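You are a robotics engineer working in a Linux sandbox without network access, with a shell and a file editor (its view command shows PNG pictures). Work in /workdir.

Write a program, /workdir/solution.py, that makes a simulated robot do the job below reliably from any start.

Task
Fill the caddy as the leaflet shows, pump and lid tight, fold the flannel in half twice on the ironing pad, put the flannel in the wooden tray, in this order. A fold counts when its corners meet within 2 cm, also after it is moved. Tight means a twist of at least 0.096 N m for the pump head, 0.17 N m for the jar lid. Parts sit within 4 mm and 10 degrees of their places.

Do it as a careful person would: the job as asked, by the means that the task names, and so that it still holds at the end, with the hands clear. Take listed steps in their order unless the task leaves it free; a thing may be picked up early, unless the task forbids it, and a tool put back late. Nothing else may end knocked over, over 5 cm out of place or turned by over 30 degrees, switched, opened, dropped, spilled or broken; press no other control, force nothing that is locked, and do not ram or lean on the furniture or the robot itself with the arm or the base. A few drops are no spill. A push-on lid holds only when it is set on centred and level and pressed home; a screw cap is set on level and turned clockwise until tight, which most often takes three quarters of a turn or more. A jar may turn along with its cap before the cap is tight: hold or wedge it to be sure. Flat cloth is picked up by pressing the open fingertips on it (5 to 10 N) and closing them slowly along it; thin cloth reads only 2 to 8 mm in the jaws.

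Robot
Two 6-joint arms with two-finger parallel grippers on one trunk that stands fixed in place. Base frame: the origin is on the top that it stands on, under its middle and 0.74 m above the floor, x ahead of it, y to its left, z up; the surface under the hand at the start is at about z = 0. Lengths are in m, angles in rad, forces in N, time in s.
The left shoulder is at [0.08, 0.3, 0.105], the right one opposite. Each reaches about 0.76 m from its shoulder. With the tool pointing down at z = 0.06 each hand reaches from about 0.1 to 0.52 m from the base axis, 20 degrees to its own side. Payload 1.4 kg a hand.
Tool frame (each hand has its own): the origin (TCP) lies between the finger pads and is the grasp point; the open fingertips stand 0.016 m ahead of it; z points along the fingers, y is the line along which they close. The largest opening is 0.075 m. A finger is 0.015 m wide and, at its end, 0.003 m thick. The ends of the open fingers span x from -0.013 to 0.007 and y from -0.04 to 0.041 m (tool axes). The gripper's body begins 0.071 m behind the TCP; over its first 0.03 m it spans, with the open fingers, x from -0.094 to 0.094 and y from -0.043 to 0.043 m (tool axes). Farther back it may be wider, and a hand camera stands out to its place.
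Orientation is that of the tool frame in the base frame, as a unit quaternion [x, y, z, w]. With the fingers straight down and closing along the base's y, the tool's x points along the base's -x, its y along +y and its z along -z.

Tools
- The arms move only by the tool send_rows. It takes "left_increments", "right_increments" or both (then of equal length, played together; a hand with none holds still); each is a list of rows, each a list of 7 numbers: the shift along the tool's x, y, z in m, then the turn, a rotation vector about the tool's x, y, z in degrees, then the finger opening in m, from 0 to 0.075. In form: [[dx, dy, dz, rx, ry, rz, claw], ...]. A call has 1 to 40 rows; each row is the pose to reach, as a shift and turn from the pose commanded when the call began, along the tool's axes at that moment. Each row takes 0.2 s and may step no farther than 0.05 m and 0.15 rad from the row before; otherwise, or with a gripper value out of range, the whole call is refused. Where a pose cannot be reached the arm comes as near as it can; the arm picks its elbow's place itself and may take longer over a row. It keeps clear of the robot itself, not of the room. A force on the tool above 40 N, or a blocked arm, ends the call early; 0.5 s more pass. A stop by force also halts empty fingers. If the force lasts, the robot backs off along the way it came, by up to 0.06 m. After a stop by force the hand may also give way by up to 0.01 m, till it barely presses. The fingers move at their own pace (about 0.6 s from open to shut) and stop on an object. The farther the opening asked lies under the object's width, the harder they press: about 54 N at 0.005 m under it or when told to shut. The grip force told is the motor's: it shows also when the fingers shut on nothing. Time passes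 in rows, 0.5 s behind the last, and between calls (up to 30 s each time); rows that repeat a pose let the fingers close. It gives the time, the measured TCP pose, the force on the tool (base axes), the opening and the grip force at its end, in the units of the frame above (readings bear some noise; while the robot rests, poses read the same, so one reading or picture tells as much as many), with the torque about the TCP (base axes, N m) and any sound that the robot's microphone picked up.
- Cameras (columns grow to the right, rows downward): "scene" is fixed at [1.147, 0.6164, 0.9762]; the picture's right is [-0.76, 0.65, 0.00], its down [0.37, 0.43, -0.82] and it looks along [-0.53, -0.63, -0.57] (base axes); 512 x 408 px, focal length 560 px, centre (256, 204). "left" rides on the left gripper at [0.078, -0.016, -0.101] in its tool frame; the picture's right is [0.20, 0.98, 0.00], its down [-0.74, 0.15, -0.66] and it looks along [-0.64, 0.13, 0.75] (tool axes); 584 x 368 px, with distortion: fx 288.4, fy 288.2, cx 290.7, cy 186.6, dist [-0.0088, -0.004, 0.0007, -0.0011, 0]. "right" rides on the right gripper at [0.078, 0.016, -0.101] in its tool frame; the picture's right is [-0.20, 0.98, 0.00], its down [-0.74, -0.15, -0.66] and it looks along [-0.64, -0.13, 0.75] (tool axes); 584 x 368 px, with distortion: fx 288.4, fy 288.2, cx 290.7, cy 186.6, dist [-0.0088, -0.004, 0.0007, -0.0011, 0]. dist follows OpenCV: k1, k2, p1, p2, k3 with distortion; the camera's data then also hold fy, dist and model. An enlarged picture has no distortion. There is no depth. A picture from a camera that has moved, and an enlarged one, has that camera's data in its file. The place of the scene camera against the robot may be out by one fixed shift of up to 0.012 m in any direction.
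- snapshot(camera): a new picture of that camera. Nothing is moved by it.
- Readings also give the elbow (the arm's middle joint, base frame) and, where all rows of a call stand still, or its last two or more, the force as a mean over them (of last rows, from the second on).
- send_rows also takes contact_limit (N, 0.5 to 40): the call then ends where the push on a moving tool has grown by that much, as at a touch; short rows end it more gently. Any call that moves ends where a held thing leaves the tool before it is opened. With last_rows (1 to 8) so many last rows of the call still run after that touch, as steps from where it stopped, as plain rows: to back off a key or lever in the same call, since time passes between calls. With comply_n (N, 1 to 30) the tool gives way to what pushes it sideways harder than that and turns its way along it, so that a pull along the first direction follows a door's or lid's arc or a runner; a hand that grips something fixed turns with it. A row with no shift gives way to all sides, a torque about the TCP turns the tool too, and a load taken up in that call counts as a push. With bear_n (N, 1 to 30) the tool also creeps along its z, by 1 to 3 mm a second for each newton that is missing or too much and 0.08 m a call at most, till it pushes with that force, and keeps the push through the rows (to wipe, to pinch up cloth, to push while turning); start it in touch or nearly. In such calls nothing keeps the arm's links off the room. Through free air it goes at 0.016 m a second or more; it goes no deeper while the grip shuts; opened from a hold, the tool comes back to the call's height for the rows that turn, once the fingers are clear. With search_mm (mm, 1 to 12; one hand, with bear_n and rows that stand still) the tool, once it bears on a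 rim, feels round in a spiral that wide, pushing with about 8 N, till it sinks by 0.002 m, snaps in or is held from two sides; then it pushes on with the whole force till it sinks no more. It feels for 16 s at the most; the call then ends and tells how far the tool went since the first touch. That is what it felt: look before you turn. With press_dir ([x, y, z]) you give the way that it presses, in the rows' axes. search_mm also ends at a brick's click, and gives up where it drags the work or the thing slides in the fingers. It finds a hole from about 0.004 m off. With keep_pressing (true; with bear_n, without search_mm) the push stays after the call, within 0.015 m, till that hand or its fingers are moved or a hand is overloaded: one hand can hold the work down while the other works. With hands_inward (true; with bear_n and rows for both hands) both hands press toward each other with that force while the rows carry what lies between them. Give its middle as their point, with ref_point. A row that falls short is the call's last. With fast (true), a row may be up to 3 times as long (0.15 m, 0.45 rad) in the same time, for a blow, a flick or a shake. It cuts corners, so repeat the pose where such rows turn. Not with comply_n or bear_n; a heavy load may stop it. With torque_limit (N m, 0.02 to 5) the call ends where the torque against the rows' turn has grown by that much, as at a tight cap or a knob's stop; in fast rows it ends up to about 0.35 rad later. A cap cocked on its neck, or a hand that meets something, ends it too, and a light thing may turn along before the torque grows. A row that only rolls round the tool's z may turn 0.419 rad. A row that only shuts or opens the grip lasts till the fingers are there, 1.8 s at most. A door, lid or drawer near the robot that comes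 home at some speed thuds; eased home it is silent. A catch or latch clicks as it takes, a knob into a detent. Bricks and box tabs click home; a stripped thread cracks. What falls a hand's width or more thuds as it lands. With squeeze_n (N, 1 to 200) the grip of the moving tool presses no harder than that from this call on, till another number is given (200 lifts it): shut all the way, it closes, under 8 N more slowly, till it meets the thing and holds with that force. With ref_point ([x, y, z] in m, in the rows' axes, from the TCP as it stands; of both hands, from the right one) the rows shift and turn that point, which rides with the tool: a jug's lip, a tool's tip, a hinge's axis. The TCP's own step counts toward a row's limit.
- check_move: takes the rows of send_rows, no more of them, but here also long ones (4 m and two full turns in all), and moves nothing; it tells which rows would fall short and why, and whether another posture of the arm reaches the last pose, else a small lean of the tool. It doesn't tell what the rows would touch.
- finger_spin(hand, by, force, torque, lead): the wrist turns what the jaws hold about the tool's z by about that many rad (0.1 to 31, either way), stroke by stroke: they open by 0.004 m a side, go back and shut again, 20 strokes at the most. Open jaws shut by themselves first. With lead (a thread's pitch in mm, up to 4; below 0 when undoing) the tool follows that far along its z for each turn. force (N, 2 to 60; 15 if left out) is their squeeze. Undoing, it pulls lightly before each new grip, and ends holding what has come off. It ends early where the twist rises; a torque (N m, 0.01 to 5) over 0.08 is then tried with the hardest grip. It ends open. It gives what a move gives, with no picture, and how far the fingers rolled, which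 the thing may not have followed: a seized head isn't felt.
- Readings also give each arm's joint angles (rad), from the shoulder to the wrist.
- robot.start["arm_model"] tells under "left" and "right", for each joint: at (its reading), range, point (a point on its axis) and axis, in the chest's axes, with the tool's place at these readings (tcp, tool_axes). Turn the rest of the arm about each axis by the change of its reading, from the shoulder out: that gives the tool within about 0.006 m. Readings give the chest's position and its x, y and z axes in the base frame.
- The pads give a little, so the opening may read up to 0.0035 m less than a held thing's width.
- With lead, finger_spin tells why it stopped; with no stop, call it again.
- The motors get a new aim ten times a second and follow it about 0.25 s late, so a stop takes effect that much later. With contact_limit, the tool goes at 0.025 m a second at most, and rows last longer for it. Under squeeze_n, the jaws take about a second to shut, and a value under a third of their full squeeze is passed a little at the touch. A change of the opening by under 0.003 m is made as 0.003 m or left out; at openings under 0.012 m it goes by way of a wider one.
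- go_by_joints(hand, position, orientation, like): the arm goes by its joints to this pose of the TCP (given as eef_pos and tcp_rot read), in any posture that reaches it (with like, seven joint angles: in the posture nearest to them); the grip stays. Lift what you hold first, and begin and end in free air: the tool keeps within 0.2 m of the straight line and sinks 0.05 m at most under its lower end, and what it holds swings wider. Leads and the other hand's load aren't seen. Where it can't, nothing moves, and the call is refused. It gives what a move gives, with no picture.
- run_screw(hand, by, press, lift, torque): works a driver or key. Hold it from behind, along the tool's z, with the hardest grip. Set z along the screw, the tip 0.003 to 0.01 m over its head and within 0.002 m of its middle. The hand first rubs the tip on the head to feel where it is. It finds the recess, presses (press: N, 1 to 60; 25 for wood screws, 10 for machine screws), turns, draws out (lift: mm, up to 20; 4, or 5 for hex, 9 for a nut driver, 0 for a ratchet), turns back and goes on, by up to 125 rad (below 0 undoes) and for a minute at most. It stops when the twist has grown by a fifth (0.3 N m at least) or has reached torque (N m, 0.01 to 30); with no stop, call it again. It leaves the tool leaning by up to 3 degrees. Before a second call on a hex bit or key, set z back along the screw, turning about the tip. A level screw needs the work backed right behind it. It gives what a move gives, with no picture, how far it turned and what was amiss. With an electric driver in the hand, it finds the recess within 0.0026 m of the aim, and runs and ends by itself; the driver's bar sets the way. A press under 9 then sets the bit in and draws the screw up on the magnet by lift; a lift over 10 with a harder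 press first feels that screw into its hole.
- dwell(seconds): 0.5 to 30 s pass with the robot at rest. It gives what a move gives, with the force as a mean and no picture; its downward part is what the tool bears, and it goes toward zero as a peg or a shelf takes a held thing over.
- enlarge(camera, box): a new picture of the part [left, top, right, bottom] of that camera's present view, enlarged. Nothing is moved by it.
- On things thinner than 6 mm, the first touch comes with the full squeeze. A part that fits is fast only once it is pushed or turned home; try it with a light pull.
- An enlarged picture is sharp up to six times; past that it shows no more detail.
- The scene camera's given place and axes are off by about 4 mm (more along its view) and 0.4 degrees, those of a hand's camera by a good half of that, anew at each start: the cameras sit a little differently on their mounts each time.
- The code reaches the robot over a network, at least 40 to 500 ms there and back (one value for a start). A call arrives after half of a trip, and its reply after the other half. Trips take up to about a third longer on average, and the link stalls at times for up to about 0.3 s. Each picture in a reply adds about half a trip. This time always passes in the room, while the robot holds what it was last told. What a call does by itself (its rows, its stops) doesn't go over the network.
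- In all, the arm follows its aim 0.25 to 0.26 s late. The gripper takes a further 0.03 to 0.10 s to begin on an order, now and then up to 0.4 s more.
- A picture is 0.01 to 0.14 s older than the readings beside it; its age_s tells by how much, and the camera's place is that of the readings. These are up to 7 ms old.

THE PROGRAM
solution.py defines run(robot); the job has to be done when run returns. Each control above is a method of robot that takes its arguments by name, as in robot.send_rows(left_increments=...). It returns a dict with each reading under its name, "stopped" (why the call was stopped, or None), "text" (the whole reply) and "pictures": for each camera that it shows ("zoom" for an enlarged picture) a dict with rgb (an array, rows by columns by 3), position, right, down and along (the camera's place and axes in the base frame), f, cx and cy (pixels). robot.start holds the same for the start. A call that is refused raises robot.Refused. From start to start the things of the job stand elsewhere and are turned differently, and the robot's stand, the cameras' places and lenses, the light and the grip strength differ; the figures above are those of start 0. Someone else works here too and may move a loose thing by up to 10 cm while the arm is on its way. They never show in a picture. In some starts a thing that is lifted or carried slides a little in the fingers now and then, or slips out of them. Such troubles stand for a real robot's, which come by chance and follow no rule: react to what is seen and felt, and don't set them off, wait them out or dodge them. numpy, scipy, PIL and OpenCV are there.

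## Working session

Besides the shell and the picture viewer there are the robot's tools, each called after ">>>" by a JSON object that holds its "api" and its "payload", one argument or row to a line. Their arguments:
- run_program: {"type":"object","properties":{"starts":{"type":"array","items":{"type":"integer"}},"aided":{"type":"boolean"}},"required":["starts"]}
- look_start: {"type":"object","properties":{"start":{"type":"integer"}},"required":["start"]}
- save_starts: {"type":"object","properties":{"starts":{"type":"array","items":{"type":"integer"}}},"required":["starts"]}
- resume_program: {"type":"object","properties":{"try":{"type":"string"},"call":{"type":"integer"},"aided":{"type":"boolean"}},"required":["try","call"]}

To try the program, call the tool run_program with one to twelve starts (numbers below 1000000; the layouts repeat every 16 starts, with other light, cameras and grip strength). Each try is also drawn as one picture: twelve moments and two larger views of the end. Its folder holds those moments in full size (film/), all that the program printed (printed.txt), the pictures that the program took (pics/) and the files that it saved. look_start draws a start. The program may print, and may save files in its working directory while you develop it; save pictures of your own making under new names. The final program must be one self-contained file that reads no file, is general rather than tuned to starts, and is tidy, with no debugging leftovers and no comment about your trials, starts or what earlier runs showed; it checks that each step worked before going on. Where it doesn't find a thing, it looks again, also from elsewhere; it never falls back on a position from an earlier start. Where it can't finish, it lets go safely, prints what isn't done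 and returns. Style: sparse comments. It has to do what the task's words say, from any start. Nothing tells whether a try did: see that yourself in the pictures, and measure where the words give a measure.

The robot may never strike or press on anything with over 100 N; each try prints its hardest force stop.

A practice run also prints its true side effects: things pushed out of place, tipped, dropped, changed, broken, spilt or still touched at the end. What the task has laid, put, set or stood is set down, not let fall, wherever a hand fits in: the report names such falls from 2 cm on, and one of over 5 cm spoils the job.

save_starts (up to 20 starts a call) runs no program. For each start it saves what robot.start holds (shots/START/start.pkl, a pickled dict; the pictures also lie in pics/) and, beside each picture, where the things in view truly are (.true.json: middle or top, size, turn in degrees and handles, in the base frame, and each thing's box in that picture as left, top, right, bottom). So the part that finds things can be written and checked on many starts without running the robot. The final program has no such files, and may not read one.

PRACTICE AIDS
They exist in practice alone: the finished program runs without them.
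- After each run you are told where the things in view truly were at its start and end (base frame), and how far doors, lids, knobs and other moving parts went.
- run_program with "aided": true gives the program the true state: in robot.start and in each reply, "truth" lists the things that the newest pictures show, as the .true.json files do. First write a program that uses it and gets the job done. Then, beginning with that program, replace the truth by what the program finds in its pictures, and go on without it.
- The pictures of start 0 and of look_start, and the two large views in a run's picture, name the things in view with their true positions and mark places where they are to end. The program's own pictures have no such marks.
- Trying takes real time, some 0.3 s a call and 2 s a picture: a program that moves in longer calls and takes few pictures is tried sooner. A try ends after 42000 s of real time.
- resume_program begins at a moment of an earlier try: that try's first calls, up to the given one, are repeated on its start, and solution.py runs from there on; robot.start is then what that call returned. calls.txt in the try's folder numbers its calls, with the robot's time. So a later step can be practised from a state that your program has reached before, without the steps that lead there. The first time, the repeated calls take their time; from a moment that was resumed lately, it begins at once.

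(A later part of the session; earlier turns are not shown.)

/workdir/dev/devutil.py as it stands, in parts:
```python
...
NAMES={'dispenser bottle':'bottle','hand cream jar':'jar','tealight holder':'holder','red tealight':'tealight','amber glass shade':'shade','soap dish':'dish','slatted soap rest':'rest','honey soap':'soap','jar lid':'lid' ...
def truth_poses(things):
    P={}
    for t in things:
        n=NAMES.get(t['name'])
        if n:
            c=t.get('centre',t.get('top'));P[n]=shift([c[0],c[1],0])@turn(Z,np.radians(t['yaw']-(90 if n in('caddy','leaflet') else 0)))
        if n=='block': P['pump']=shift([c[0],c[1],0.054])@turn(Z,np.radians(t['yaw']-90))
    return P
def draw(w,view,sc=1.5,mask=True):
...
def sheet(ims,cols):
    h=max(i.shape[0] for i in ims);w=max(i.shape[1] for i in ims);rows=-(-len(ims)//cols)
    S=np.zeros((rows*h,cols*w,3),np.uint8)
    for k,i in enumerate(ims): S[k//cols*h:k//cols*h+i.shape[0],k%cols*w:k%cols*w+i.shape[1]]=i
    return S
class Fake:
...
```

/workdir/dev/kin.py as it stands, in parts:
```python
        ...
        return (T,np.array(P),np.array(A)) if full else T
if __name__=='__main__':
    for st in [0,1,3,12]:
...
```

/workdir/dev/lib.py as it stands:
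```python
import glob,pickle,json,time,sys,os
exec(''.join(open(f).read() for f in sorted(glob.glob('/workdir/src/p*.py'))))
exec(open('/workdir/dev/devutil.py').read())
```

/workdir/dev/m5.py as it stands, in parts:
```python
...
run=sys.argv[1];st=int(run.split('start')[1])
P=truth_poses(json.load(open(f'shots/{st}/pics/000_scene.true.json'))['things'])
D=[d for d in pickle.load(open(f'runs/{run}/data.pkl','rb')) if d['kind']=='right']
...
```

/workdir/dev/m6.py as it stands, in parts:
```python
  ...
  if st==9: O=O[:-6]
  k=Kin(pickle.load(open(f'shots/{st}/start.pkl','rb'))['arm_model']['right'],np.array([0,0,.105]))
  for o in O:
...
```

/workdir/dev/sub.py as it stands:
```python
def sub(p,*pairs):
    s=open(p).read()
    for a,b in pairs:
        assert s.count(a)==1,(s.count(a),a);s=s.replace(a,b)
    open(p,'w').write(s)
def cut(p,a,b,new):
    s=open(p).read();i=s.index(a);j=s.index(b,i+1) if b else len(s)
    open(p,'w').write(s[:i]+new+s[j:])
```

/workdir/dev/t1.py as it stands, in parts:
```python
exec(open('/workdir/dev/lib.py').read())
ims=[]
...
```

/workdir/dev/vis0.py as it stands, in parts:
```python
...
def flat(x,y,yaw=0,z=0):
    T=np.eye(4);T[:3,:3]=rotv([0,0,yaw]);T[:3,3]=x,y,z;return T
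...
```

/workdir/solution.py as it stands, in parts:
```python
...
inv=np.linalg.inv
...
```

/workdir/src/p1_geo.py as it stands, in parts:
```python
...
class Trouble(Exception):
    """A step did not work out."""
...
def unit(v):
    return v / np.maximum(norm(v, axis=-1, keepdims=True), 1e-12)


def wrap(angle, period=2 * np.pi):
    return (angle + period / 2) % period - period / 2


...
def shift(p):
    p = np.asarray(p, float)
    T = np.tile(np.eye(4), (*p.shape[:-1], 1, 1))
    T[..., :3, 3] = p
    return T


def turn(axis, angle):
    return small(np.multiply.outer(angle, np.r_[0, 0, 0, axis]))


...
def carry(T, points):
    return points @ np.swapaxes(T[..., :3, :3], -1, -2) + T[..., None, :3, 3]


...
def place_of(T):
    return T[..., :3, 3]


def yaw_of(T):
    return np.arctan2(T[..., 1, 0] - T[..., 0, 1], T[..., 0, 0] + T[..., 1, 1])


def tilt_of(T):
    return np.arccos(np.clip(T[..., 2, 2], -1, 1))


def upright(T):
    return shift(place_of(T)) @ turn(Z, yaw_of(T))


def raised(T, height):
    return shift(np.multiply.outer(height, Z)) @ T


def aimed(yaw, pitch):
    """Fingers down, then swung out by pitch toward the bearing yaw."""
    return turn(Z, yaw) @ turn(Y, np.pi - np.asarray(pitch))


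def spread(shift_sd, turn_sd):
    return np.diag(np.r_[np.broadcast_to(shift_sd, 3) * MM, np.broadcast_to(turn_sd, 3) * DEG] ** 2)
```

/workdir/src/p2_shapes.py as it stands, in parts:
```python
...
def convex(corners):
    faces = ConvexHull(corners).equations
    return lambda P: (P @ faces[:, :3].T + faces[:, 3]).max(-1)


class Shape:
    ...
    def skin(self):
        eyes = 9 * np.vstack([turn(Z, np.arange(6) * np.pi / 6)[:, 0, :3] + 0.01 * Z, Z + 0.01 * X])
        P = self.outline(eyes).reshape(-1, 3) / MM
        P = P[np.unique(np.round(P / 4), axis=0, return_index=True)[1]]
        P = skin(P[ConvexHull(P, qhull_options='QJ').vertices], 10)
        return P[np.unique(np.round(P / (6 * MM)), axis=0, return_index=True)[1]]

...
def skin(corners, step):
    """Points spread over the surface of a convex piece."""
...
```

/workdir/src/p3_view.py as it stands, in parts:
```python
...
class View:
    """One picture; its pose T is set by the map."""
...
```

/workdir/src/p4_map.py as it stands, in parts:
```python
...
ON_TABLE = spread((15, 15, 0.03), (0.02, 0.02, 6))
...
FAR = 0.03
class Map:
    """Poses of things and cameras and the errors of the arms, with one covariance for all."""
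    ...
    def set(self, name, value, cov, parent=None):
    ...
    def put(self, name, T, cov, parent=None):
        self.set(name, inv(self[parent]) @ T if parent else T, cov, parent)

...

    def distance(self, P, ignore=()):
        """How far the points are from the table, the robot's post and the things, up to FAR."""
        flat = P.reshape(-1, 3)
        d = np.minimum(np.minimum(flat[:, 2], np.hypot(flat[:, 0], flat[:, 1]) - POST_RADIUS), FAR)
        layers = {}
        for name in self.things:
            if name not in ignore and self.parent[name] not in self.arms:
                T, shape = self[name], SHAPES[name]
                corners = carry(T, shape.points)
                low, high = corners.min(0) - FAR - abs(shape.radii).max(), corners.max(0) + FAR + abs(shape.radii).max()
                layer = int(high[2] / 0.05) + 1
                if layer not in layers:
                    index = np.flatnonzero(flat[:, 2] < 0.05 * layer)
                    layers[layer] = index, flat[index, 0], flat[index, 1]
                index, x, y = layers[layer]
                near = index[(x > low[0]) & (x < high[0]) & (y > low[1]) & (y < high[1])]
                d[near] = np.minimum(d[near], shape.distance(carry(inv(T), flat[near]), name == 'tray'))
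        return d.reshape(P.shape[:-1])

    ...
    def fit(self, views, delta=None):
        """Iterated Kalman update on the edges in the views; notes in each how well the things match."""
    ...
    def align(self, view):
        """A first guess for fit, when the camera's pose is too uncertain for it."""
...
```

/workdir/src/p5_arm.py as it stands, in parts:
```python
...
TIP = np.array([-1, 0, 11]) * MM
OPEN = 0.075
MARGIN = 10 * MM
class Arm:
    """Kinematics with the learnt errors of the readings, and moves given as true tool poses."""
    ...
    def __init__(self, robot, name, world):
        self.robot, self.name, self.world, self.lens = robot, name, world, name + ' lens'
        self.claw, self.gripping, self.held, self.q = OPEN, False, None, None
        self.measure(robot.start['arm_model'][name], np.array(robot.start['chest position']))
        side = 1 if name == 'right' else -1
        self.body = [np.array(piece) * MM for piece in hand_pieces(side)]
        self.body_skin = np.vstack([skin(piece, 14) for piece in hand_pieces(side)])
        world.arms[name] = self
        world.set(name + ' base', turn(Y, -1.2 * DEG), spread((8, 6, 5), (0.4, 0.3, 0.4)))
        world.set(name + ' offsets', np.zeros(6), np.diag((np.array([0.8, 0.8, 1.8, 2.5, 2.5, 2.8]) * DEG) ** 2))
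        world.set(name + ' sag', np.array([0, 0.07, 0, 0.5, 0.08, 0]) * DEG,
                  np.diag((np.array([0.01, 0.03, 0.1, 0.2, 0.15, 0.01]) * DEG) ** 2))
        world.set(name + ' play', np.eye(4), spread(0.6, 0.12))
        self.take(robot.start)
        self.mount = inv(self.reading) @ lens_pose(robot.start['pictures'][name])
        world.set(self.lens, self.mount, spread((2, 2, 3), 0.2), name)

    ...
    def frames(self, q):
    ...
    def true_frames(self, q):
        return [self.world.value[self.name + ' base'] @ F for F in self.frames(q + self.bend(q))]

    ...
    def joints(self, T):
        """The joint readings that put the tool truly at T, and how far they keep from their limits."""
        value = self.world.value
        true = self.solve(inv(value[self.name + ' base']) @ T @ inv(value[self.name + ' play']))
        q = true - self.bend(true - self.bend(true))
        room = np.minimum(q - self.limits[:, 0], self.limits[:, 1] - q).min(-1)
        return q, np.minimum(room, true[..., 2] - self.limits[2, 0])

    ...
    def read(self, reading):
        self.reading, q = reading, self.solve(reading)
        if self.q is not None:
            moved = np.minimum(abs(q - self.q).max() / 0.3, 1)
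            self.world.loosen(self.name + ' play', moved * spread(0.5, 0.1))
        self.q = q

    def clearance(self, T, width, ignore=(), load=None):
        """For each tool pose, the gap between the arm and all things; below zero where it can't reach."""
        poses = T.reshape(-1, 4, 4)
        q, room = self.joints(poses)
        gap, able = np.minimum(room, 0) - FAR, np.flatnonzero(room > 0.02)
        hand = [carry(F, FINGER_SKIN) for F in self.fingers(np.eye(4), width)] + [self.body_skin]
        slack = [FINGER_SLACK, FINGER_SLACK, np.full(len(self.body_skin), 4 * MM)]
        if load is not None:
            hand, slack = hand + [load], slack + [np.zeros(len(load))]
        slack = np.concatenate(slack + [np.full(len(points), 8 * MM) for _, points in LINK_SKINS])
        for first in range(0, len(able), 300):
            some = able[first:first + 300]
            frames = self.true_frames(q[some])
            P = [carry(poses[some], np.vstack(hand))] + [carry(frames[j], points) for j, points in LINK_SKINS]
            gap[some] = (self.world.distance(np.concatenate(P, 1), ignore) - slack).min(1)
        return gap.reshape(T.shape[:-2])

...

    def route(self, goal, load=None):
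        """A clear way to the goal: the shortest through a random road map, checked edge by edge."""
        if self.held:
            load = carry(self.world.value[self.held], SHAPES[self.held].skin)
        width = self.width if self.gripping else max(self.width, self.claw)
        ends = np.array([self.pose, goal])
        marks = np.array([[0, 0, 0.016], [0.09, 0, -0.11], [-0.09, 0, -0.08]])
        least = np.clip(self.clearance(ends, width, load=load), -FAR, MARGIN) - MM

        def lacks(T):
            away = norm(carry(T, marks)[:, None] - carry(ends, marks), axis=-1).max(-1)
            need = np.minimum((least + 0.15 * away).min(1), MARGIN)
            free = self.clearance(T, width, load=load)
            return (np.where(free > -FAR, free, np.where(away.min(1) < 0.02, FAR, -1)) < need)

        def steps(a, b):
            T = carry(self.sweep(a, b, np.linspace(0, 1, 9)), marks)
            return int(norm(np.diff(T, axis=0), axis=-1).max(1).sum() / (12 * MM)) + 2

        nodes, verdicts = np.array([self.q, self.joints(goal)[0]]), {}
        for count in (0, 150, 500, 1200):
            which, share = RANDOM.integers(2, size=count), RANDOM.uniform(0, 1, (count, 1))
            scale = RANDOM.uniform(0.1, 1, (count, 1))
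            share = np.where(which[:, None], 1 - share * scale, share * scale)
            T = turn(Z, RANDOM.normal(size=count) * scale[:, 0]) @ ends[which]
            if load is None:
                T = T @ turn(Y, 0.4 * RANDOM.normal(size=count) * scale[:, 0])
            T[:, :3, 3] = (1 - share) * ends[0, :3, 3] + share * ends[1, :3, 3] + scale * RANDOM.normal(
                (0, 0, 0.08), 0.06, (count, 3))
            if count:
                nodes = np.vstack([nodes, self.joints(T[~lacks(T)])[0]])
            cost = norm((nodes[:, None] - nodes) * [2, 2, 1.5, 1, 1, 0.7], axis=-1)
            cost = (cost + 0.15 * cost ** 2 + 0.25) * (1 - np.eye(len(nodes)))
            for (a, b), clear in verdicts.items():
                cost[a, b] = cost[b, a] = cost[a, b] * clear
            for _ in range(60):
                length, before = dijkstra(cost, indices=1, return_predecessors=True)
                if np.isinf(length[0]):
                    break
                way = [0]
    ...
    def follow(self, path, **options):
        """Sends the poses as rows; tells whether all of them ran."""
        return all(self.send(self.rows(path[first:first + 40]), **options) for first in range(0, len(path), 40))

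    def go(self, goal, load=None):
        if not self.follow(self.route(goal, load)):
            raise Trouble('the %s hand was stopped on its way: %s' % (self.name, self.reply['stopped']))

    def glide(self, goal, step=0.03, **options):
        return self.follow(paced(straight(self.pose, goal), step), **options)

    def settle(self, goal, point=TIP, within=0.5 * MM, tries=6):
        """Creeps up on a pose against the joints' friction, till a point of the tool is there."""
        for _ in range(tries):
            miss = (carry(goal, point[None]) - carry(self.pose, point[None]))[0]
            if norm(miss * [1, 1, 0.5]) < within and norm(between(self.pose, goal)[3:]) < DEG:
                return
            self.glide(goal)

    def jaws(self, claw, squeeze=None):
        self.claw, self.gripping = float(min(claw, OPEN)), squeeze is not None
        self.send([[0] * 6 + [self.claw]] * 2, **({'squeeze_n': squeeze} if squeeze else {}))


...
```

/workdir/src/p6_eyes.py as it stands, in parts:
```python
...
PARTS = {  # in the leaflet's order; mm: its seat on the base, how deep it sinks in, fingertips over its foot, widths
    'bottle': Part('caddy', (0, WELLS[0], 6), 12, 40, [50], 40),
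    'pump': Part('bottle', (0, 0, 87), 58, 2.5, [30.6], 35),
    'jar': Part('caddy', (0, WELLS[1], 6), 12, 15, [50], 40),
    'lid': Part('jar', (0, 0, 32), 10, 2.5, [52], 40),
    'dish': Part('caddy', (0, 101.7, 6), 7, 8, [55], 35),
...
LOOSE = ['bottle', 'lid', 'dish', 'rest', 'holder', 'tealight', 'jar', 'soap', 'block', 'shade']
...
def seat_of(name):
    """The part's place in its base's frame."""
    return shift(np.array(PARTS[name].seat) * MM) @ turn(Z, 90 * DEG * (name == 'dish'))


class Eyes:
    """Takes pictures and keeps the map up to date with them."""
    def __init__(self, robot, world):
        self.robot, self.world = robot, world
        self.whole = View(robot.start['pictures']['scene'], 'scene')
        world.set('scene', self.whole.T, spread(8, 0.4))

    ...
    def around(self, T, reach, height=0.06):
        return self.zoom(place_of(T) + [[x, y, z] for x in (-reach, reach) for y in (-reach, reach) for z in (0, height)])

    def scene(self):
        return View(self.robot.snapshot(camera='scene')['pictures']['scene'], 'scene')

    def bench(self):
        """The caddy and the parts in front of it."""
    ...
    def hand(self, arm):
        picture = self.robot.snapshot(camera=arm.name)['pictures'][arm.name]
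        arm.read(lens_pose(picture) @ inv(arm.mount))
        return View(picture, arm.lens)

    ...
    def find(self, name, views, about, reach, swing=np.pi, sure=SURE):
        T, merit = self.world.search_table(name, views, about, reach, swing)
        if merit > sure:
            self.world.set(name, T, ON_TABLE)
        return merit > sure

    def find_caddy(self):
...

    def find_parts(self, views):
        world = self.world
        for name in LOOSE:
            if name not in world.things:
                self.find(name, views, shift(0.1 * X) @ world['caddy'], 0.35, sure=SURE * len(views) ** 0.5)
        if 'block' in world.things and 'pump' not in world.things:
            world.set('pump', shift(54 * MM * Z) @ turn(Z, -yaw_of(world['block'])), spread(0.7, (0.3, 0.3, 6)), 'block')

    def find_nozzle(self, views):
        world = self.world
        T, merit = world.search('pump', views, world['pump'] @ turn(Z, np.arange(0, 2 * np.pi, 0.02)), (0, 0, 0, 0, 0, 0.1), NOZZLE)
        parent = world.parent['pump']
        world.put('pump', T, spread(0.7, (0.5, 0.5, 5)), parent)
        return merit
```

```bash
cd /workdir && python - <<'E'
import sys; sys.path.insert(0,'dev')
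from sub import sub,cut
sub('src/p4_map.py',
("def distance(self, P, ignore=()):","def distance(self, P, allow):"),
("""up to FAR.\"\"\"""","""up to FAR, plus their allowances.\"\"\""""),
("if name not in ignore and self.parent[name] not in self.arms:","if allow.get(name, 0) < 1 and self.parent[name] not in self.arms:"),
("shape.distance(carry(inv(T), flat[near]), name == 'tray'))","shape.distance(carry(inv(T), flat[near]), name == 'tray') + allow.get(name, 0))"))
sub('src/p5_arm.py',
("def clearance(self, T, width, ignore=(), load=None):","def clearance(self, T, width, allow=None, load=None):"),
("np.concatenate(P, 1), ignore)","np.concatenate(P, 1), allow or {})"),
("    def route(self, goal, load=None):","    def route(self, goal):"),
("""        if self.held:
            load = carry(self.world.value[self.held], SHAPES[self.held].skin)
""","""        load = carry(self.world.value[self.held], SHAPES[self.held].skin) if self.held else None
"""),
("""    def go(self, goal, load=None):
        if not self.follow(self.route(goal, load)):""","""    def go(self, goal):
        if not self.follow(self.route(goal)):"""))
E
cat > src/p7_job.py <<'E'
# ---------------------------------------------------------------- the caddy

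PITCHES = np.arange(0, 61, 7.5) * DEG
APPROACH = 45 * MM
GOOD_GAP = 8 * MM
Grip = namedtuple('Grip', 'merit pose tool way pitch side width')


def grip_on(height, yaw, pitch):
    """The tool, in a part's frame, with the fingertips at a height over its foot."""
    return shift(np.multiply.outer(height + 5 * np.cos(pitch) + 6 * np.sin(pitch), MM * Z)) @ aimed(yaw, pitch) @ shift(-TIP)


class Caddy:
    """Takes the parts to their places with one hand."""

    def __init__(self, world, eyes, arm):
        self.world, self.eyes, self.arm = world, eyes, arm

    def look(self, focus=None):
        close = self.eyes.bench() if focus is None else self.eyes.around(focus, 0.06)
        return self.eyes.look([self.eyes.hand(self.arm), close])

    def vantages(self):
        middle = place_of(self.world['caddy']) * [1, 1, 0]
        for x, y, z, yaw in ((0.08, 0.33, 0.18, -55), (0.06, 0.1, 0.19, -30), (0.15, 0.18, 0.19, -70), (0.05, 0, 0.18, -15)):
            poses = shift(middle + (x, y, z)) @ aimed(yaw * DEG, PITCHES)
            able = self.arm.clearance(poses, OPEN) > MARGIN
            if able.any():
                yield poses[able.argmax()]

    def survey(self):
        world, eyes, arm = self.world, self.eyes, self.arm
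        if not eyes.find_caddy():
            raise Trouble('the caddy is not in sight')
        views = [eyes.bench(), View(arm.reply['pictures'][arm.name], arm.lens)]
        world.fit(views, world.align(views[1]))
        eyes.find_parts(views[:1])
        eyes.find_furniture(eyes.whole)
        world.fit(views + [eyes.whole])
        for pose in self.vantages():
            arm.go(pose)
            views = [eyes.bench(), eyes.hand(arm)]
            eyes.look(views)
            whole = eyes.scene()
            eyes.find_furniture(whole)
            eyes.find_parts(views[:1])
            eyes.find_parts(views)
            eyes.look(views + [whole])
            if all(name in world.things for name in LOOSE):
                eyes.find_nozzle([eyes.around(world['pump'], 0.02, 0.05), views[1]])
                return
        raise Trouble('not found: ' + ', '.join(name for name in LOOSE if name not in world.things))

    def best_grip(self, name, poses, pitch, side, spare, lift, count=6):
        """Over a part's poses and the turns that make no difference, the grip that has most room."""
        part, period = PARTS[name], SHAPES[name].period % (2 * np.pi)
        yaws = np.arange(0, 2 * np.pi - 0.01, period or 7.5 * DEG) + (1 - side) * np.pi / 2
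        poses = poses.reshape(-1, 1, 4, 4)
        tools, poses = (poses @ grip_on(part.grip, yaws, pitch)).reshape(-1, 4, 4), poses[:, 0].repeat(len(yaws), 0)
        width, allow = min(part.widths[side] * MM + 2 * spare, OPEN), {name: 1, part.base: 4 * MM}
        room = self.arm.joints(raised(tools[:, None], np.array([0, lift])))[1].min(1)
        if name == 'pump' and self.world.parent[name] == 'block':
            room[~nozzle_is_free(inv(poses) @ tools)] = 0
        able = np.flatnonzero(room > 0.05)
        if not len(able):
            return Grip(-1, None, None, None, pitch, side, width)
        near = self.arm.clearance(raised(tools[able], 4 * MM), width, allow)
        order = np.argsort(-np.minimum(near, GOOD_GAP) - 0.1 * near - 6 * MM * np.minimum(room[able], 0.4))[:count]
        near, tools, poses, room = near[order], tools[able[order]], poses[able[order]], room[able[order]]
        ways = unit(Z - np.array([0, 0.7, 9])[:, None] * tools[:, None, :3, 2])
        steps = shift(ways[:, :, None] * APPROACH * np.array([[0.4], [0.7], [1]]))
        gaps = np.minimum(self.arm.clearance(steps @ tools[:, None, None], width, allow).min(-1), near[:, None])
        merit = np.minimum(gaps, GOOD_GAP) + 0.1 * gaps + (6 * np.minimum(room, 0.4)[:, None] - 3 * pitch - [0, 0.2, 0.4]) * MM
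        i, j = np.unravel_index(merit.argmax(), merit.shape)
        return Grip(merit[i, j], poses[i], tools[i], ways[i, j], pitch, side, width)

    def taking(self, name, poses, pitch, side):
        return self.best_grip(name, poses, pitch, side, 6 * MM, (55 if name == 'pump' else 15) * MM)

    def leaving(self, name, poses, pitch, side):
        return self.best_grip(name, poses, pitch, side, 3.5 * MM, (PARTS[name].depth + 10) * MM)

    def seat(self, name):
        T = self.world[PARTS[name].base] @ seat_of(name)
        return upright(T)

    def plan(self, name):
        """The grip to take a part with, and the spot to set it down on first if no grip gets it home."""
        kinds = [(pitch, side) for side in range(len(PARTS[name].widths)) for pitch in PITCHES]
        takes = [self.taking(name, upright(self.world[name]), *kind) for kind in kinds]
        leaves = [self.leaving(name, self.seat(name), *kind) for kind in kinds]
        merits = [min(take.merit, leave.merit) + 0.2 * (take.merit + leave.merit) for take, leave in zip(takes, leaves)]
        best = int(np.argmax(merits))
        if min(takes[best].merit, leaves[best].merit) > 4 * MM:
            return takes[best], None
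        take, leave = (max(grips, key=lambda grip: grip.merit) for grips in (takes, leaves))
        spots = shift(RANDOM.uniform((0.08, -0.15, 0), (0.24, 0.17, 0), (400, 3))) @ upright(self.world['caddy'])
        spots = spots @ turn(Z, RANDOM.uniform(0, np.pi, len(spots)))
        spots = spots[self.world.distance(carry(raised(spots, FAR), SHAPES[name].skin * [1, 1, 0.1]), {name: 1}).min(1) > 0]
        spots = spots[self.world.distance(carry(spots, SHAPES[name].skin * [1, 1, 0] + 15 * MM * Z), {name: 1}).min(1) > 14 * MM]
        merit, spot = max(((min(self.taking(name, T, *kind).merit for kind in (take[4:6], leave[4:6])), i)
                           for i, T in enumerate(spots[:60])), default=(-1, 0))
        if min(merit, take.merit, leave.merit) > min(takes[best].merit, leaves[best].merit, 4 * MM) + MM:
            return take, spots[spot]
        if min(takes[best].merit, leaves[best].merit) < 0:
            raise Trouble('there is no room to handle the ' + name)
        return takes[best], None

    def pick(self, name, grip):
        """Takes the part up, unless it turns out to stand elsewhere."""
        world, arm, part = self.world, self.arm, PARTS[name]
        tool = inv(grip.pose) @ grip.tool
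        arm.claw = grip.width
        arm.go(shift(APPROACH * grip.way) @ grip.tool)
        if self.look():
            return False
        arm.glide(shift(14 * MM * grip.way) @ upright(world[name]) @ tool)
        if self.look(world[name]):
            arm.glide(shift(APPROACH * grip.way) @ arm.pose)
            return False
        goal = upright(world[name]) @ tool
        arm.glide(goal, 5 * MM)
        arm.settle(goal, within=MM, tries=3)
        arm.jaws(0, part.squeeze)
        if abs(arm.width + 1.5 * MM - part.widths[grip.side] * MM) > 4 * MM:
            arm.jaws(grip.width)
            arm.glide(shift(APPROACH * grip.way) @ arm.pose)
            self.look()
            return False
        held = inv(arm.pose) @ world[name]
        if len(part.widths) > 1 or SHAPES[name].period == np.pi:
            held = held @ turn(Z, wrap(np.arctan2(held[1, 1], held[1, 0]), np.pi / 2))
        held[1, 3] -= carry(held, part.grip * MM * Z[None])[0, 1]
        world.set(name, held, spread(1, 1), arm.name)
        arm.held = name
        if not arm.glide(raised(arm.pose, (58 if name == 'pump' else 20) * MM), 15 * MM):
            raise Trouble('the %s did not come up' % name)
        return True

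    def bring(self, name, target, grip, depth):
        """Carries the part over its target and lowers it until it rests; returns how high that is over the target."""
        world, arm = self.world, self.arm
        spin = yaw_of(inv(grip.pose) @ grip.tool @ world.value[name])
        spin -= wrap(spin, np.pi) * (SHAPES[name].period == np.pi)

        def goal(height):
            return raised(target() @ turn(Z, spin), height) @ inv(world.value[name])

        def foot():
            return carry(world.value[name], SHAPES[name].points[:, 2].min() * Z[None])[0]

        arm.go(goal(depth + 16 * MM))
        if self.look():
            arm.go(goal(depth + 16 * MM))
            self.look()
        for _ in range(3):
            arm.glide(goal(depth + 4 * MM), 6 * MM)
            for _ in range(3):
                self.look(target())
                miss = norm(carry(goal(0), foot()[None])[0, :2] - carry(arm.pose, foot()[None])[0, :2])
                arm.settle(goal(depth + 3 * MM), foot())
                if miss < 1.2 * MM:
                    break
            arm.glide(goal(-1.5 * MM), 3 * MM, contact_limit=9)
            height = (inv(target()) @ world[name])[2, 3]
            if height < max(depth - 3 * MM, 3 * MM):
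                break
        return height

    def release(self, name, grip, base):
        world, arm = self.world, self.arm
        arm.jaws(grip.width)
        T, arm.held = upright(world[name]), None
        T[2, 3] = self.seat(name)[2, 3] if base else 0
        world.put(name, T, spread((1.5, 1.5, 1.5), (2, 2, 2)) if base else spread((2, 2, 0.03), (0.02, 0.02, 3)), base)
        arm.glide(shift(APPROACH * grip.way) @ arm.pose, 15 * MM)
        self.look(T)

    def install(self, name):
        part = PARTS[name]
        for _ in range(8):
            take, spot = self.plan(name)
            if not self.pick(name, take):
                continue
            target = (lambda: self.seat(name)) if spot is None else (lambda: spot)
            leave = self.leaving(name, target(), take.pitch, take.side)
            self.bring(name, target, leave, part.depth * MM * (spot is None))
            self.release(name, leave, part.base if spot is None else None)
            if spot is None:
                return
        raise Trouble('the %s is not in its place' % name)


def nozzle_is_free(tools):
    """Whether fingers that hold the pump's collar, at these poses in its frame, keep off its nozzle."""
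    P = carry(inv(tools), np.linspace(12, 28, 5)[:, None] * MM * X + 35.5 * MM * Z) / MM
    P[..., 1] = abs(P[..., 1]) - 15.3
    return np.min([convex(piece)(P) for piece in FINGER], axis=(0, 2)) > 6


def run(robot):
    world = Map()
    eyes = Eyes(robot, world)
    right, left = Arm(robot, 'right', world), Arm(robot, 'left', world)
    caddy = Caddy(world, eyes, right)
    caddy.survey()
    for name in PARTS:
        if name not in ('pump', 'lid'):
            caddy.install(name)
E
python - <<'E'
import sys; sys.path.insert(0,'/workdir/dev')
from sub import sub,cut
sub('/workdir/src/p6_eyes.py',
("""    def find_parts(self, views):""","""    def find_furniture(self, view):
        world = self.world
        for name in ('pad', 'tray'):
            if name not in world.things:
                self.find(name, [view], shift([0.25, -0.1, 0]), 0.5)
        if not self.leaflet_seen:
            behind = world['caddy'] @ shift(-0.17 * X)
            self.leaflet_seen = self.find('leaflet', [view], behind @ shift(-0.03 * X), 0.16, 0.4)
            if not self.leaflet_seen:
                world.set('leaflet', behind, ON_TABLE)

    def find_parts(self, views):"""),
("""        self.robot, self.world = robot, world
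""","""        self.robot, self.world, self.leaflet_seen = robot, world, False
"""))
E
cat > dev/shim.py <<'E'

# ======== dev shim
import os, sys, time, pickle, traceback
exec(open('/workdir/dev/devutil.py').read()) if os.path.exists('/workdir/dev/devutil.py') else print('NO ACCESS')
LOG=open('log.txt','w');STATE=dict(calls=0,truth={},t=0,pic=0)
def log(*a):
    print('[%d %.0f]'%(STATE['calls'],STATE['t']),*a,file=LOG,flush=True)
class Spy:
    def __init__(s,robot): s.r=robot;s.start=robot.start;s.Refused=robot.Refused;s.note(robot.start)
    def note(s,r):
        if r.get('truth'):
            for t in r['truth']: STATE['truth'][t['name']]=t
        STATE['t']=r.get('time',STATE['t'])
    def __getattr__(s,n):
        f=getattr(s.r,n)
        def g(**k):
            r=f(**k);STATE['calls']+=1;s.note(r)
            if n not in('snapshot','enlarge'):
                hs=[h for h in('left','right') if h+'_increments' in k] or [k.get('hand','right')]
                rows=k.get(hs[0]+'_increments',[])
                extra=[l for l in r['text'].split('\n') if not l.startswith(('left_','right_','time','chest'))]
                log('  ',n,len(rows),{a:(np.round(b,2).tolist() if isinstance(b,list) else b) for a,b in k.items() if 'incr' not in a},
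                    *['%s p%s F%s M%s w%.1f g%.0f'%(h[0],(np.array(r[h+'_eef_pos'])*1000).round(1),np.array(r[h+'_wrist_force']),np.array(r[h+'_torque']),r[h+'_gripper_width']*1000,r[h+'_gripper_force']) for h in hs],r['stopped'] or '',' | '.join(extra)[:400])
            return r
        return g
def errors(w):
    out=[]
    for t in STATE['truth'].values():
        n=NAMES.get(t['name'],'pump' if t['name']=='pump head' else None)
        if n in w.things and n not in('leaflet','pad','tray'):
            h={'pump':0}.get(n,t['size'][2]/2);c=carry(w[n],h*Z[None])[0];e=(c-t['centre'])*1000
            if n=='pump': e[2]=(w[n][2,3]+0.040-t['foot_top_z'][1])*1000;e[:2]=0
            if norm(e)>2.5: out.append('%s%s'%(n,e.round(0).astype(int)))
    return ' '.join(out)
_look=Eyes.look
def look(self,views):
    t0=time.process_time();m=_look(self,views);w=self.world
    held=[a.held for a in w.arms.values() if a.held]
    STATE['pic']+=1
    log('look#%d'%STATE['pic'],'cpu %.1f'%(time.process_time()-t0),'MOVED %s'%list(m) if m else '',' || '.join(' '.join('%s%.0f'%(n[:3],10*a.mean()) for n,a in v.match.items()) for v in views),'ERR',errors(w))
    cv2.imwrite('look%03d.jpg'%STATE['pic'],sheet([draw(w,v,1.3) for v in views[:2]],2),[cv2.IMWRITE_JPEG_QUALITY,85])
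    return m
Eyes.look=look
def traced(cls,*names):
    for n in names:
        def mk(n,f):
            def g(self,*a,**k):
                t0=time.process_time();log('>',n,*[x for x in a if isinstance(x,(str,float,int))]);r=f(self,*a,**k)
                show=lambda x:('Grip(m%.1f pitch%.0f yaw%.0f side%d way%s)'%(x.merit*1000,x.pitch/DEG,np.degrees(np.arctan2(-x.tool[0,1],x.tool[1,1])),x.side,x.way.round(1)) if isinstance(x,Grip) else ' '.join(map(show,x)) if isinstance(x,tuple) else str(place_of(x)) if isinstance(x,np.ndarray) and x.shape==(4,4) else str(x))
                log('<',n,show(r),'cpu %.1f'%(time.process_time()-t0));return r
            return g
        if hasattr(cls,n): setattr(cls,n,mk(n,getattr(cls,n)))
traced(Caddy,'survey','plan','pick','bring','release','install')
traced(Eyes,'find_nozzle')
_run=run
def run(robot):
    try: _run(Spy(robot))
    except Exception:
        log(traceback.format_exc());print(traceback.format_exc()[-600:])
E
cat > dev/mk.sh <<'E'
#!/bin/bash
cd /workdir; cat src/p*.py "$@" > solution.py; python -c "import ast;ast.parse(open('solution.py').read())"
E
chmod +x dev/mk.sh; python - <<'E'
s=open('/workdir/dev/shim.py').read()
s=s.replace("exec(open('/workdir/dev/devutil.py').read()) if os.path.exists('/workdir/dev/devutil.py') else print('NO ACCESS')\n","")
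open('/workdir/dev/shim.py','w').write(s)
E
dev/mk.sh dev/devutil.py dev/shim.py
cat > dev/t6.py <<'E'
exec(open('/workdir/dev/lib.py').read())
def truemap(st):
    s=pickle.load(open(f'shots/{st}/start.pkl','rb'))
    w=Map();E=Eyes(Fake(s),w)
    R=Arm(Fake(s),'right',w);L=Arm(Fake(s),'left',w)
    P=truth_poses(json.load(open(f'shots/{st}/pics/000_scene.true.json'))['things'])
    for n,T in P.items(): w.set(n,T,ON_TABLE)
    w.put('pump',P['pump'],ON_TABLE,'block')
    return w,E,R,L
show=lambda x:'m%.0f p%.0f y%.0f s%d'%(x.merit*1000,x.pitch/DEG,np.degrees(np.arctan2(-x.tool[0,1],x.tool[1,1])),x.side)
def tele(R,T):
    R.read(R.frames(R.joints(T)[0])[-1])
def route(R,T):
    t0=time.time();p=R.route(T);tele(R,T);return '%d(%.1fs)'%(len(p),time.time()-t0)
if __name__=='__main__':
  for st in map(int,sys.argv[1:]):
    w,E,R,L=truemap(st);C=Caddy(w,E,R);t0=time.time()
    print('start',st,place_of(w['caddy']),place_of(w['leaflet']) if 'leaflet' in w.things else None,[route(R,T) for T in C.vantages()])
    for n,p in PARTS.items():
        if n not in w.things: print(n,'missing');w.set(n,seat_of(n),ON_TABLE,p.base);continue
        while 1:
            a,spot=C.plan(n);R.claw=R.width=a.width;r1=route(R,shift(APPROACH*a.way)@a.tool)
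            tele(R,a.tool);w.put(n,w[n],ON_TABLE,'right');R.held=n;tele(R,raised(a.tool,.058 if n=='pump' else .02))
            S=C.seat(n) if spot is None else spot
            b=C.leaving(n,S,a.pitch,a.side);r2=route(R,raised(b.tool,(p.depth+16)*MM));tele(R,b.tool);w.put(n,w[n],ON_TABLE,p.base if spot is None else None);R.held=None
            tele(R,shift(APPROACH*b.way)@b.tool)
            print('  %-8s'%n,show(a),'->',show(b),'' if spot is None else place_of(spot),r1,r2)
            if spot is None: break
    print(time.time()-t0)
E
python dev/t6.py 0 5 11
```

```text
start 0 [ 0.23  -0.615  0.   ] [ 0.059 -0.654  0.   ] ['13(0.0s)', '9(0.0s)', '9(0.0s)', '11(0.0s)']
  bottle   m11 p22 y-72 s0 -> m11 p22 y-98 s0  11(0.0s) 9(0.1s)
  pump     m8 p22 y-18 s0 -> m9 p22 y-68 s0  17(0.1s) 10(0.0s)
  jar      m12 p0 y-85 s0 -> m11 p0 y45 s0  12(0.1s) 25(0.1s)
  lid      m8 p38 y-29 s0 -> m9 p38 y-75 s0  18(0.0s) 16(0.2s)Traceback (most recent call last):
  File "/workdir/dev/t6.py", line 22, in <module>
    a,spot=C.plan(n);R.claw=R.width=a.width;r1=route(R,shift(APPROACH*a.way)@a.tool)
           ~~~~~~^^^
  File "<string>", line 1180, in plan
Trouble: there is no room to handle the dish
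```

```bash
cd /workdir && python - <<'E'
import sys; sys.path.insert(0,'dev')
from sub import sub,cut
cut('src/p7_job.py',"    def plan(self, name):","    def pick(self",'''    def plan(self, name):
        """The grip to take a part with, and the spot to set it down on first if no grip gets it home."""
        kinds = [(pitch, side) for side in range(len(PARTS[name].widths)) for pitch in PITCHES]
        takes = [self.taking(name, upright(self.world[name]), *kind) for kind in kinds]
        leaves = [self.leaving(name, self.seat(name), *kind) for kind in kinds]
        take, leave = max(zip(takes, leaves), key=lambda pair: sum(np.sort([grip.merit for grip in pair]) * (1, 0.2)))
        direct = min(take.merit, leave.merit)
        if direct < 4 * MM:
            first = max(takes, key=lambda grip: grip.merit)
            merit, spot = self.spot(name, first, [grip for grip in leaves if grip.merit > max(direct + MM, 0)])
            if min(merit, first.merit) > max(direct + MM, 0):
                return first, spot
        if direct < 0:
            raise Trouble('there is no room to handle the ' + name)
        return take, None

    def spot(self, name, first, seconds):
        """A free spot among the parts where one grip can be changed for another."""
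        spots = shift(RANDOM.uniform((0.08, -0.17, 0), (0.26, 0.17, 0), (2500, 3))) @ upright(self.world['caddy'])
        spots = spots @ turn(Z, RANDOM.uniform(0, np.pi, len(spots)))
        footprint = SHAPES[name].skin[::4] * [1, 1, 0] + 15 * MM * Z
        spots = spots[self.world.distance(carry(spots, footprint), {name: 1}).min(1) > 9 * MM]
        best = -1, None
        for second in seconds:
            yaws = np.pi * np.arange(2) + (1 - second.side) * np.pi / 2
            tools = raised(spots[:, None] @ grip_on(PARTS[name].grip, yaws, second.pitch), APPROACH)
            for T in spots[self.arm.joints(tools)[1].max(1) > 0.05][:30]:
                merit = second.merit + 3 * MM
                for grip in (second, first):
                    merit = min(merit, self.taking(name, T, grip.pitch, grip.side).merit) if merit > best[0] else merit
                best = (merit, T) if merit > best[0] else best
        return best

''')
E
python dev/t6.py 0 1 2 3 4 5 6 7 8 9 10 11 12 13 14 15 2>&1 | grep -v -E "bottle|jar |holder" | cut -c1-110
```

```text
start 0 [ 0.23  -0.615  0.   ] [ 0.059 -0.654  0.   ] ['13(0.0s)', '9(0.0s)', '9(0.0s)', '11(0.0s)']
  pump     m8 p22 y-18 s0 -> m9 p22 y-68 s0  17(0.1s) 10(0.0s)
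  lid      m8 p38 y-29 s0 -> m9 p38 y-75 s0  18(0.1s) 16(0.2s)
  dish     m8 p38 y-83 s0 -> m10 p38 y-90 s0 [ 0.3572 -0.7028  0.    ] 11(0.0s) 13(0.3s)
Traceback (most recent call last):
  File "/workdir/dev/t6.py", line 25, in <module>
    b=C.leaving(n,S,a.pitch,a.side);r2=route(R,raised(b.tool,(p.depth+16)*MM));tele(R,b.tool);w.put(n,w[n],ON_
                                       ~~~~~^^^^^^^^^^^^^^^^^^^^^^^^^^^^^^^^^^
  File "/workdir/dev/t6.py", line 14, in route
    t0=time.time();p=R.route(T);tele(R,T);return '%d(%.1fs)'%(len(p),time.time()-t0)
                     ~~~~~~~^^^
  File "<string>", line 879, in route
Trouble: the right hand finds no clear way
```

```bash
cd /workdir && python - <<'E'
import sys; sys.path.insert(0,'dev')
from sub import sub,cut
sub('src/p5_arm.py',("""            if load is None:
                T = T @ turn(Y, 0.4 * RANDOM.normal(size=count) * scale[:, 0])
""","""            T = T @ turn(Y, (0.25 if self.held else 0.4) * RANDOM.normal(-0.3, 1, count) * scale[:, 0])
"""))
sub('dev/t6.py',("    t0=time.time();p=R.route(T);tele(R,T);return '%d(%.1fs)'%(len(p),time.time()-t0)",
"""    t0=time.time()
    try: p=R.route(T)
    except Trouble:
        load=carry(R.world.value[R.held],SHAPES[R.held].skin) if R.held else None
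        p=[];print('FAIL',R.clearance(np.array([R.pose,T]),R.width,load=load),R.q,R.joints(T))
    tele(R,T);return '%d(%.1fs)'%(len(p),time.time()-t0)"""))
E
python dev/t6.py 0 1 2 3 4 5 6 7 8 9 10 11 12 13 14 15 2>&1 | grep -v -E "bottle|jar |holder" | cut -c1-140
```

```text
start 0 [ 0.23  -0.615  0.   ] [ 0.059 -0.654  0.   ] ['13(0.0s)', '9(0.0s)', '9(0.0s)', '11(0.0s)']
  pump     m8 p22 y-18 s0 -> m9 p22 y-68 s0  18(0.2s) 10(0.0s)
  lid      m8 p38 y-29 s0 -> m9 p38 y-75 s0  22(0.4s) 17(0.3s)
  dish     m8 p38 y-83 s0 -> m10 p38 y-92 s0 [ 0.3545 -0.7071  0.    ] 11(0.0s) 11(0.4s)
  dish     m10 p15 y-92 s0 -> m8 p15 y-0 s0  6(0.0s) 23(0.1s)
  rest     m11 p0 y-0 s0 -> m11 p0 y-0 s0  21(0.0s) 7(0.1s)
  tealight m11 p0 y-140 s0 -> m11 p0 y30 s0  24(0.0s) 28(0.0s)
  soap     m10 p15 y-9 s1 -> m11 p15 y-90 s1  13(0.1s) 22(0.3s)
  shade    m12 p7 y-54 s0 -> m12 p7 y-53 s0  8(0.0s) 11(0.1s)
7.023746967315674
start 1 [ 0.18  -0.665  0.   ] [-0.06  -0.607  0.   ] ['14(0.0s)', '9(0.0s)', '9(0.0s)', '11(0.0s)']
  pump     m8 p30 y-15 s0 -> m10 p30 y-67 s0  18(0.0s) 11(0.0s)
  lid      m8 p30 y-67 s0 -> m10 p30 y-127 s0  23(0.2s) 18(0.4s)
  dish     m2 p52 y-91 s0 -> m7 p52 y-65 s0 [ 0.3924 -0.7757  0.    ] 11(0.0s) 6(0.0s)
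  dish     m10 p30 y-65 s0 -> m7 p30 y-0 s0  6(0.0s) 23(0.3s)
  rest     m11 p7 y-0 s0 -> m11 p7 y-0 s0  16(0.0s) 7(0.1s)
  tealight m11 p15 y-32 s0 -> m10 p15 y-150 s0  10(0.0s) 23(0.1s)
  soap     m10 p15 y22 s1 -> m11 p15 y-90 s1  31(0.1s) 23(0.3s)
  shade    m12 p7 y-98 s0 -> m12 p7 y-68 s0  8(0.0s) 11(0.0s)
8.735279560089111
start 2 [ 0.23  -0.615  0.   ] [-0.012 -0.643  0.   ] ['13(0.0s)', '9(0.0s)', '9(0.0s)', '11(0.0s)']
  pump     m8 p22 y-8 s0 -> m9 p22 y-68 s0  20(0.1s) 12(0.0s)
FAIL [0.0191 0.015 ] [-0.6145  0.5183  1.2387  1.3906  0.0121 -1.3125] (array([-1.0014,  0.4317,  1.3028,  1.408 ,  0.0176, -1.7867]), np.fl
  lid      m8 p38 y-21 s0 -> m9 p38 y-135 s0  20(0.2s) 22(0.8s)
Traceback (most recent call last):
  File "/workdir/dev/t6.py", line 27, in <module>
    a,spot=C.plan(n);R.claw=R.width=a.width;r1=route(R,shift(APPROACH*a.way)@a.tool)
           ~~~~~~^^^
  File "<string>", line 1173, in plan
Trouble: there is no room to handle the dish
```

```bash
cd /workdir && python - <<'E'
import sys; sys.path.insert(0,'dev')
from sub import sub,cut
cut('src/p5_arm.py',"            which, share = RANDOM","            cost = norm(",'''            scale, share = RANDOM.uniform(0.1, 1, (count, 1)), RANDOM.uniform(0, 1, (count, 1))
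            share = np.where(np.arange(count)[:, None] % 2, 1 - share * scale, share * scale)
            q = nodes[0] + share * (nodes[1] - nodes[0]) + scale * RANDOM.normal(
                (0, -0.2, -0.05, 0, 0, 0), (0.2, 0.2, 0.2, 0.25, 0.15, 0.5), (count, 6))
            q = np.clip(q, self.limits[:, 0] + 0.1, self.limits[:, 1] - 0.1)
            if count:
                T = self.true_frames(q)[-1]
                level = tilt_of(T @ self.world.value[self.held]) < 30 * DEG if self.held else True
                nodes = np.vstack([nodes, q[level & ~lacks(T)]])
''')
E
cat > dev/t7.py <<'E'
__name__='x';exec(open('dev/t6.py').read())
for st in range(16):
    w,E,R,L=truemap(st);C=Caddy(w,E,R)
    for n in list(PARTS)[:4]:
        w.set(n,seat_of(n),ON_TABLE,PARTS[n].base)
        if n=='pump': w.put(n,shift(place_of(w[n])),ON_TABLE,'bottle')
    n='dish'
    if n not in w.things: continue
    f=lambda G:' '.join('%3.0f'%(g.merit*1000) if g.tool is not None else '  .' for g in G)
    print(st,place_of(w[n])[:2],round(yaw_of(w[n])/DEG),f([C.taking(n,w[n],p,0) for p in PITCHES]),'|',f([C.leaving(n,C.seat(n),p,0) for p in PITCHES]))
E
python dev/t7.py
```

```text
0 [ 0.496 -0.669] -173   .   .   .   .   .   8   4 -16 -16 |   9   8   8 -12 -31 -48 -56 -58 -59
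1 [ 0.455 -0.785] 179   .   .   .   .   .   .   .   2 -16 |   9   8   8   7   7   5 -10 -21 -25
2 [ 0.504 -0.678] 171   .   .   .   .   .   .   . -10 -16 |   9   8   8   7   7   7   6  -6 -12
3 [ 0.497 -0.669] 178   .   .   .   .   .   8   7 -13 -16 |   9   8   8   7   7  -2 -17 -25 -27
4 [ 0.501 -0.695] 161   .   .   .   .   .   .   .   .   . |   9   8   8   7   7   7  -5 -18 -21
5 [ 0.502 -0.695] -170   .   .   .   .   .   9   9  -2 -16 |   9   8   8   7   7   7   6   1 -10
6 [ 0.505 -0.705] -176   .   .   .   .   .   .   9   7 -16 |   9   8  -1 -21 -39 -42 -42 -43 -44
7 [ 0.496 -0.726] 179   .   .   .   .   .   .   7  -3 -16 |   9   8   8   7   7  -3 -18 -27 -29
8 [ 0.5   -0.672] -174   .   .   .   .   .   7   2  -4 -16 |   9   8   8   7   7   7  -5 -17 -21
9 [ 0.45  -0.766] 173   .   .   .   .   .   .   5  -8 -16 |   9   8   8   7   7   7   6   6 -10
10 [ 0.449 -0.786] -176   .   .   .   .   .   .   9   2 -16 |   9   8   8   7   7 -10 -25 -32 -34
11 [ 0.499 -0.674] 168   .   .   .   .   .   .   .  -7 -16 |   9   8   8   3 -16 -33 -45 -50 -50
12 [ 0.447 -0.75 ] -168   .   .   .   .   .  10   7  -8 -16 |   9   8   8   7   7  -7 -22 -31 -34
13 [ 0.513 -0.672] 180   .   .   .   .   .   .   9   5 -16 |   9   8   8   7 -11 -28 -39 -39 -40
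14 [ 0.498 -0.698] 174   .   .   .   .   .   .   5  -6 -16 |   9   8   8   7   7  -5 -20 -28 -30
15 [ 0.459 -0.74 ] 177   .   .   .   .   .   .   8  -3 -16 |   9   8   8  -8 -27 -33 -34 -34 -35
```

```bash
cd /workdir && cat > dev/t7.py <<'E'
__name__='x';exec(open('dev/t6.py').read())
for st in (1,2,4,11,14):
    w,E,R,L=truemap(st);C=Caddy(w,E,R)
    for n in list(PARTS)[:4]+['holder']:
        w.set(n,seat_of(n),ON_TABLE,PARTS[n].base)
        if n=='pump': w.put(n,shift(place_of(w[n])),ON_TABLE,'bottle')
    n='dish'
    f=lambda G:' '.join('%3.0f'%(g.merit*1000) if g.tool is not None else '  .' for g in G)
    for d in (0,10,15,20,25): print(st,d,place_of(w[n])[:2],round(yaw_of(w[n])/DEG),f([C.taking(n,w[n]@turn(Z,d*DEG),p,0) for p in PITCHES]))
    print('   rest', f([C.taking('soap',w['soap'],p,0) for p in PITCHES]))
print(R.limits/DEG,R.lengths,R.foot,R.wrist)
E
python dev/t7.py
```

```text
1 0 [ 0.455 -0.785] 179   .   .   .   .   .   .   .   2 -16
1 10 [ 0.455 -0.785] 179   .   .   .   .   .   .   9  -7 -16
1 15 [ 0.455 -0.785] 179   .   .   .   .   .   .   9  -7 -16
1 20 [ 0.455 -0.785] 179   .   .   .   .   .   .   9  -7 -16
1 25 [ 0.455 -0.785] 179   .   .   .   .   .   .   9  -6 -16
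   rest   .  10   8   4   2   0   0 -15 -21
2 0 [ 0.504 -0.678] 171   .   .   .   .   .   .   . -10 -16
2 10 [ 0.504 -0.678] 171   .   .   .   .   .   7   7 -15 -16
2 15 [ 0.504 -0.678] 171   .   .   .   .   .   9   7 -14 -16
2 20 [ 0.504 -0.678] 171   .   .   .   .   .  10   7 -13 -16
2 25 [ 0.504 -0.678] 171   .   .   .   .   .   0  -2 -13 -16
   rest   .   .   .   5   3   2   1   1 -21
4 0 [ 0.501 -0.695] 161   .   .   .   .   .   .   .   .   .
4 10 [ 0.501 -0.695] 161   .   .   .   .   .   .   .   7 -16
4 15 [ 0.501 -0.695] 161   .   .   .   .   .   .   8   7 -16
4 20 [ 0.501 -0.695] 161   .   .   .   .   .   .   9   2 -16
4 25 [ 0.501 -0.695] 161   .   .   .   .   .   8   9   2 -16
   rest   .   9  10   8   4   3   0 -13 -21
11 0 [ 0.499 -0.674] 168   .   .   .   .   .   .   .  -7 -16
11 10 [ 0.499 -0.674] 168   .   .   .   .   .   7   7 -16 -16
11 15 [ 0.499 -0.674] 168   .   .   .   .   .   9   7 -16 -16
11 20 [ 0.499 -0.674] 168   .   .   .   .   .  10   7 -16 -16
11 25 [ 0.499 -0.674] 168   .   .   .   .   .   8   7 -13 -16
   rest -100   . -115   9  10   9   9   3 -21
14 0 [ 0.498 -0.698] 174   .   .   .   .   .   .   5  -6 -16
14 10 [ 0.498 -0.698] 174   .   .   .   .   .   7   7 -13 -16
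14 15 [ 0.498 -0.698] 174   .   .   .   .   .   9   7 -12 -16
14 20 [ 0.498 -0.698] 174   .   .   .   .   .  10   7 -13 -16
14 25 [ 0.498 -0.698] 174   .   .   .   .   .  10   7 -13 -16
   rest   .   .   .  10   7   8   9   1 -21
[[-147.9959  173.0043]
 [ -88.0015  117.9986]
 [   6.8755  161.2501]
 [ -74.2385  101.7616]
 [ -87.9963   88.0037]
 [-117.9944  118.0058]] (np.float64(0.019994499243541956), np.float64(0.2640463216937513), np.float64(0.25222916167644055), np.float64(0.07404372792411525)) [ 0.06   -0.3     0.1049] [-0.044   0.     -0.1663]
```

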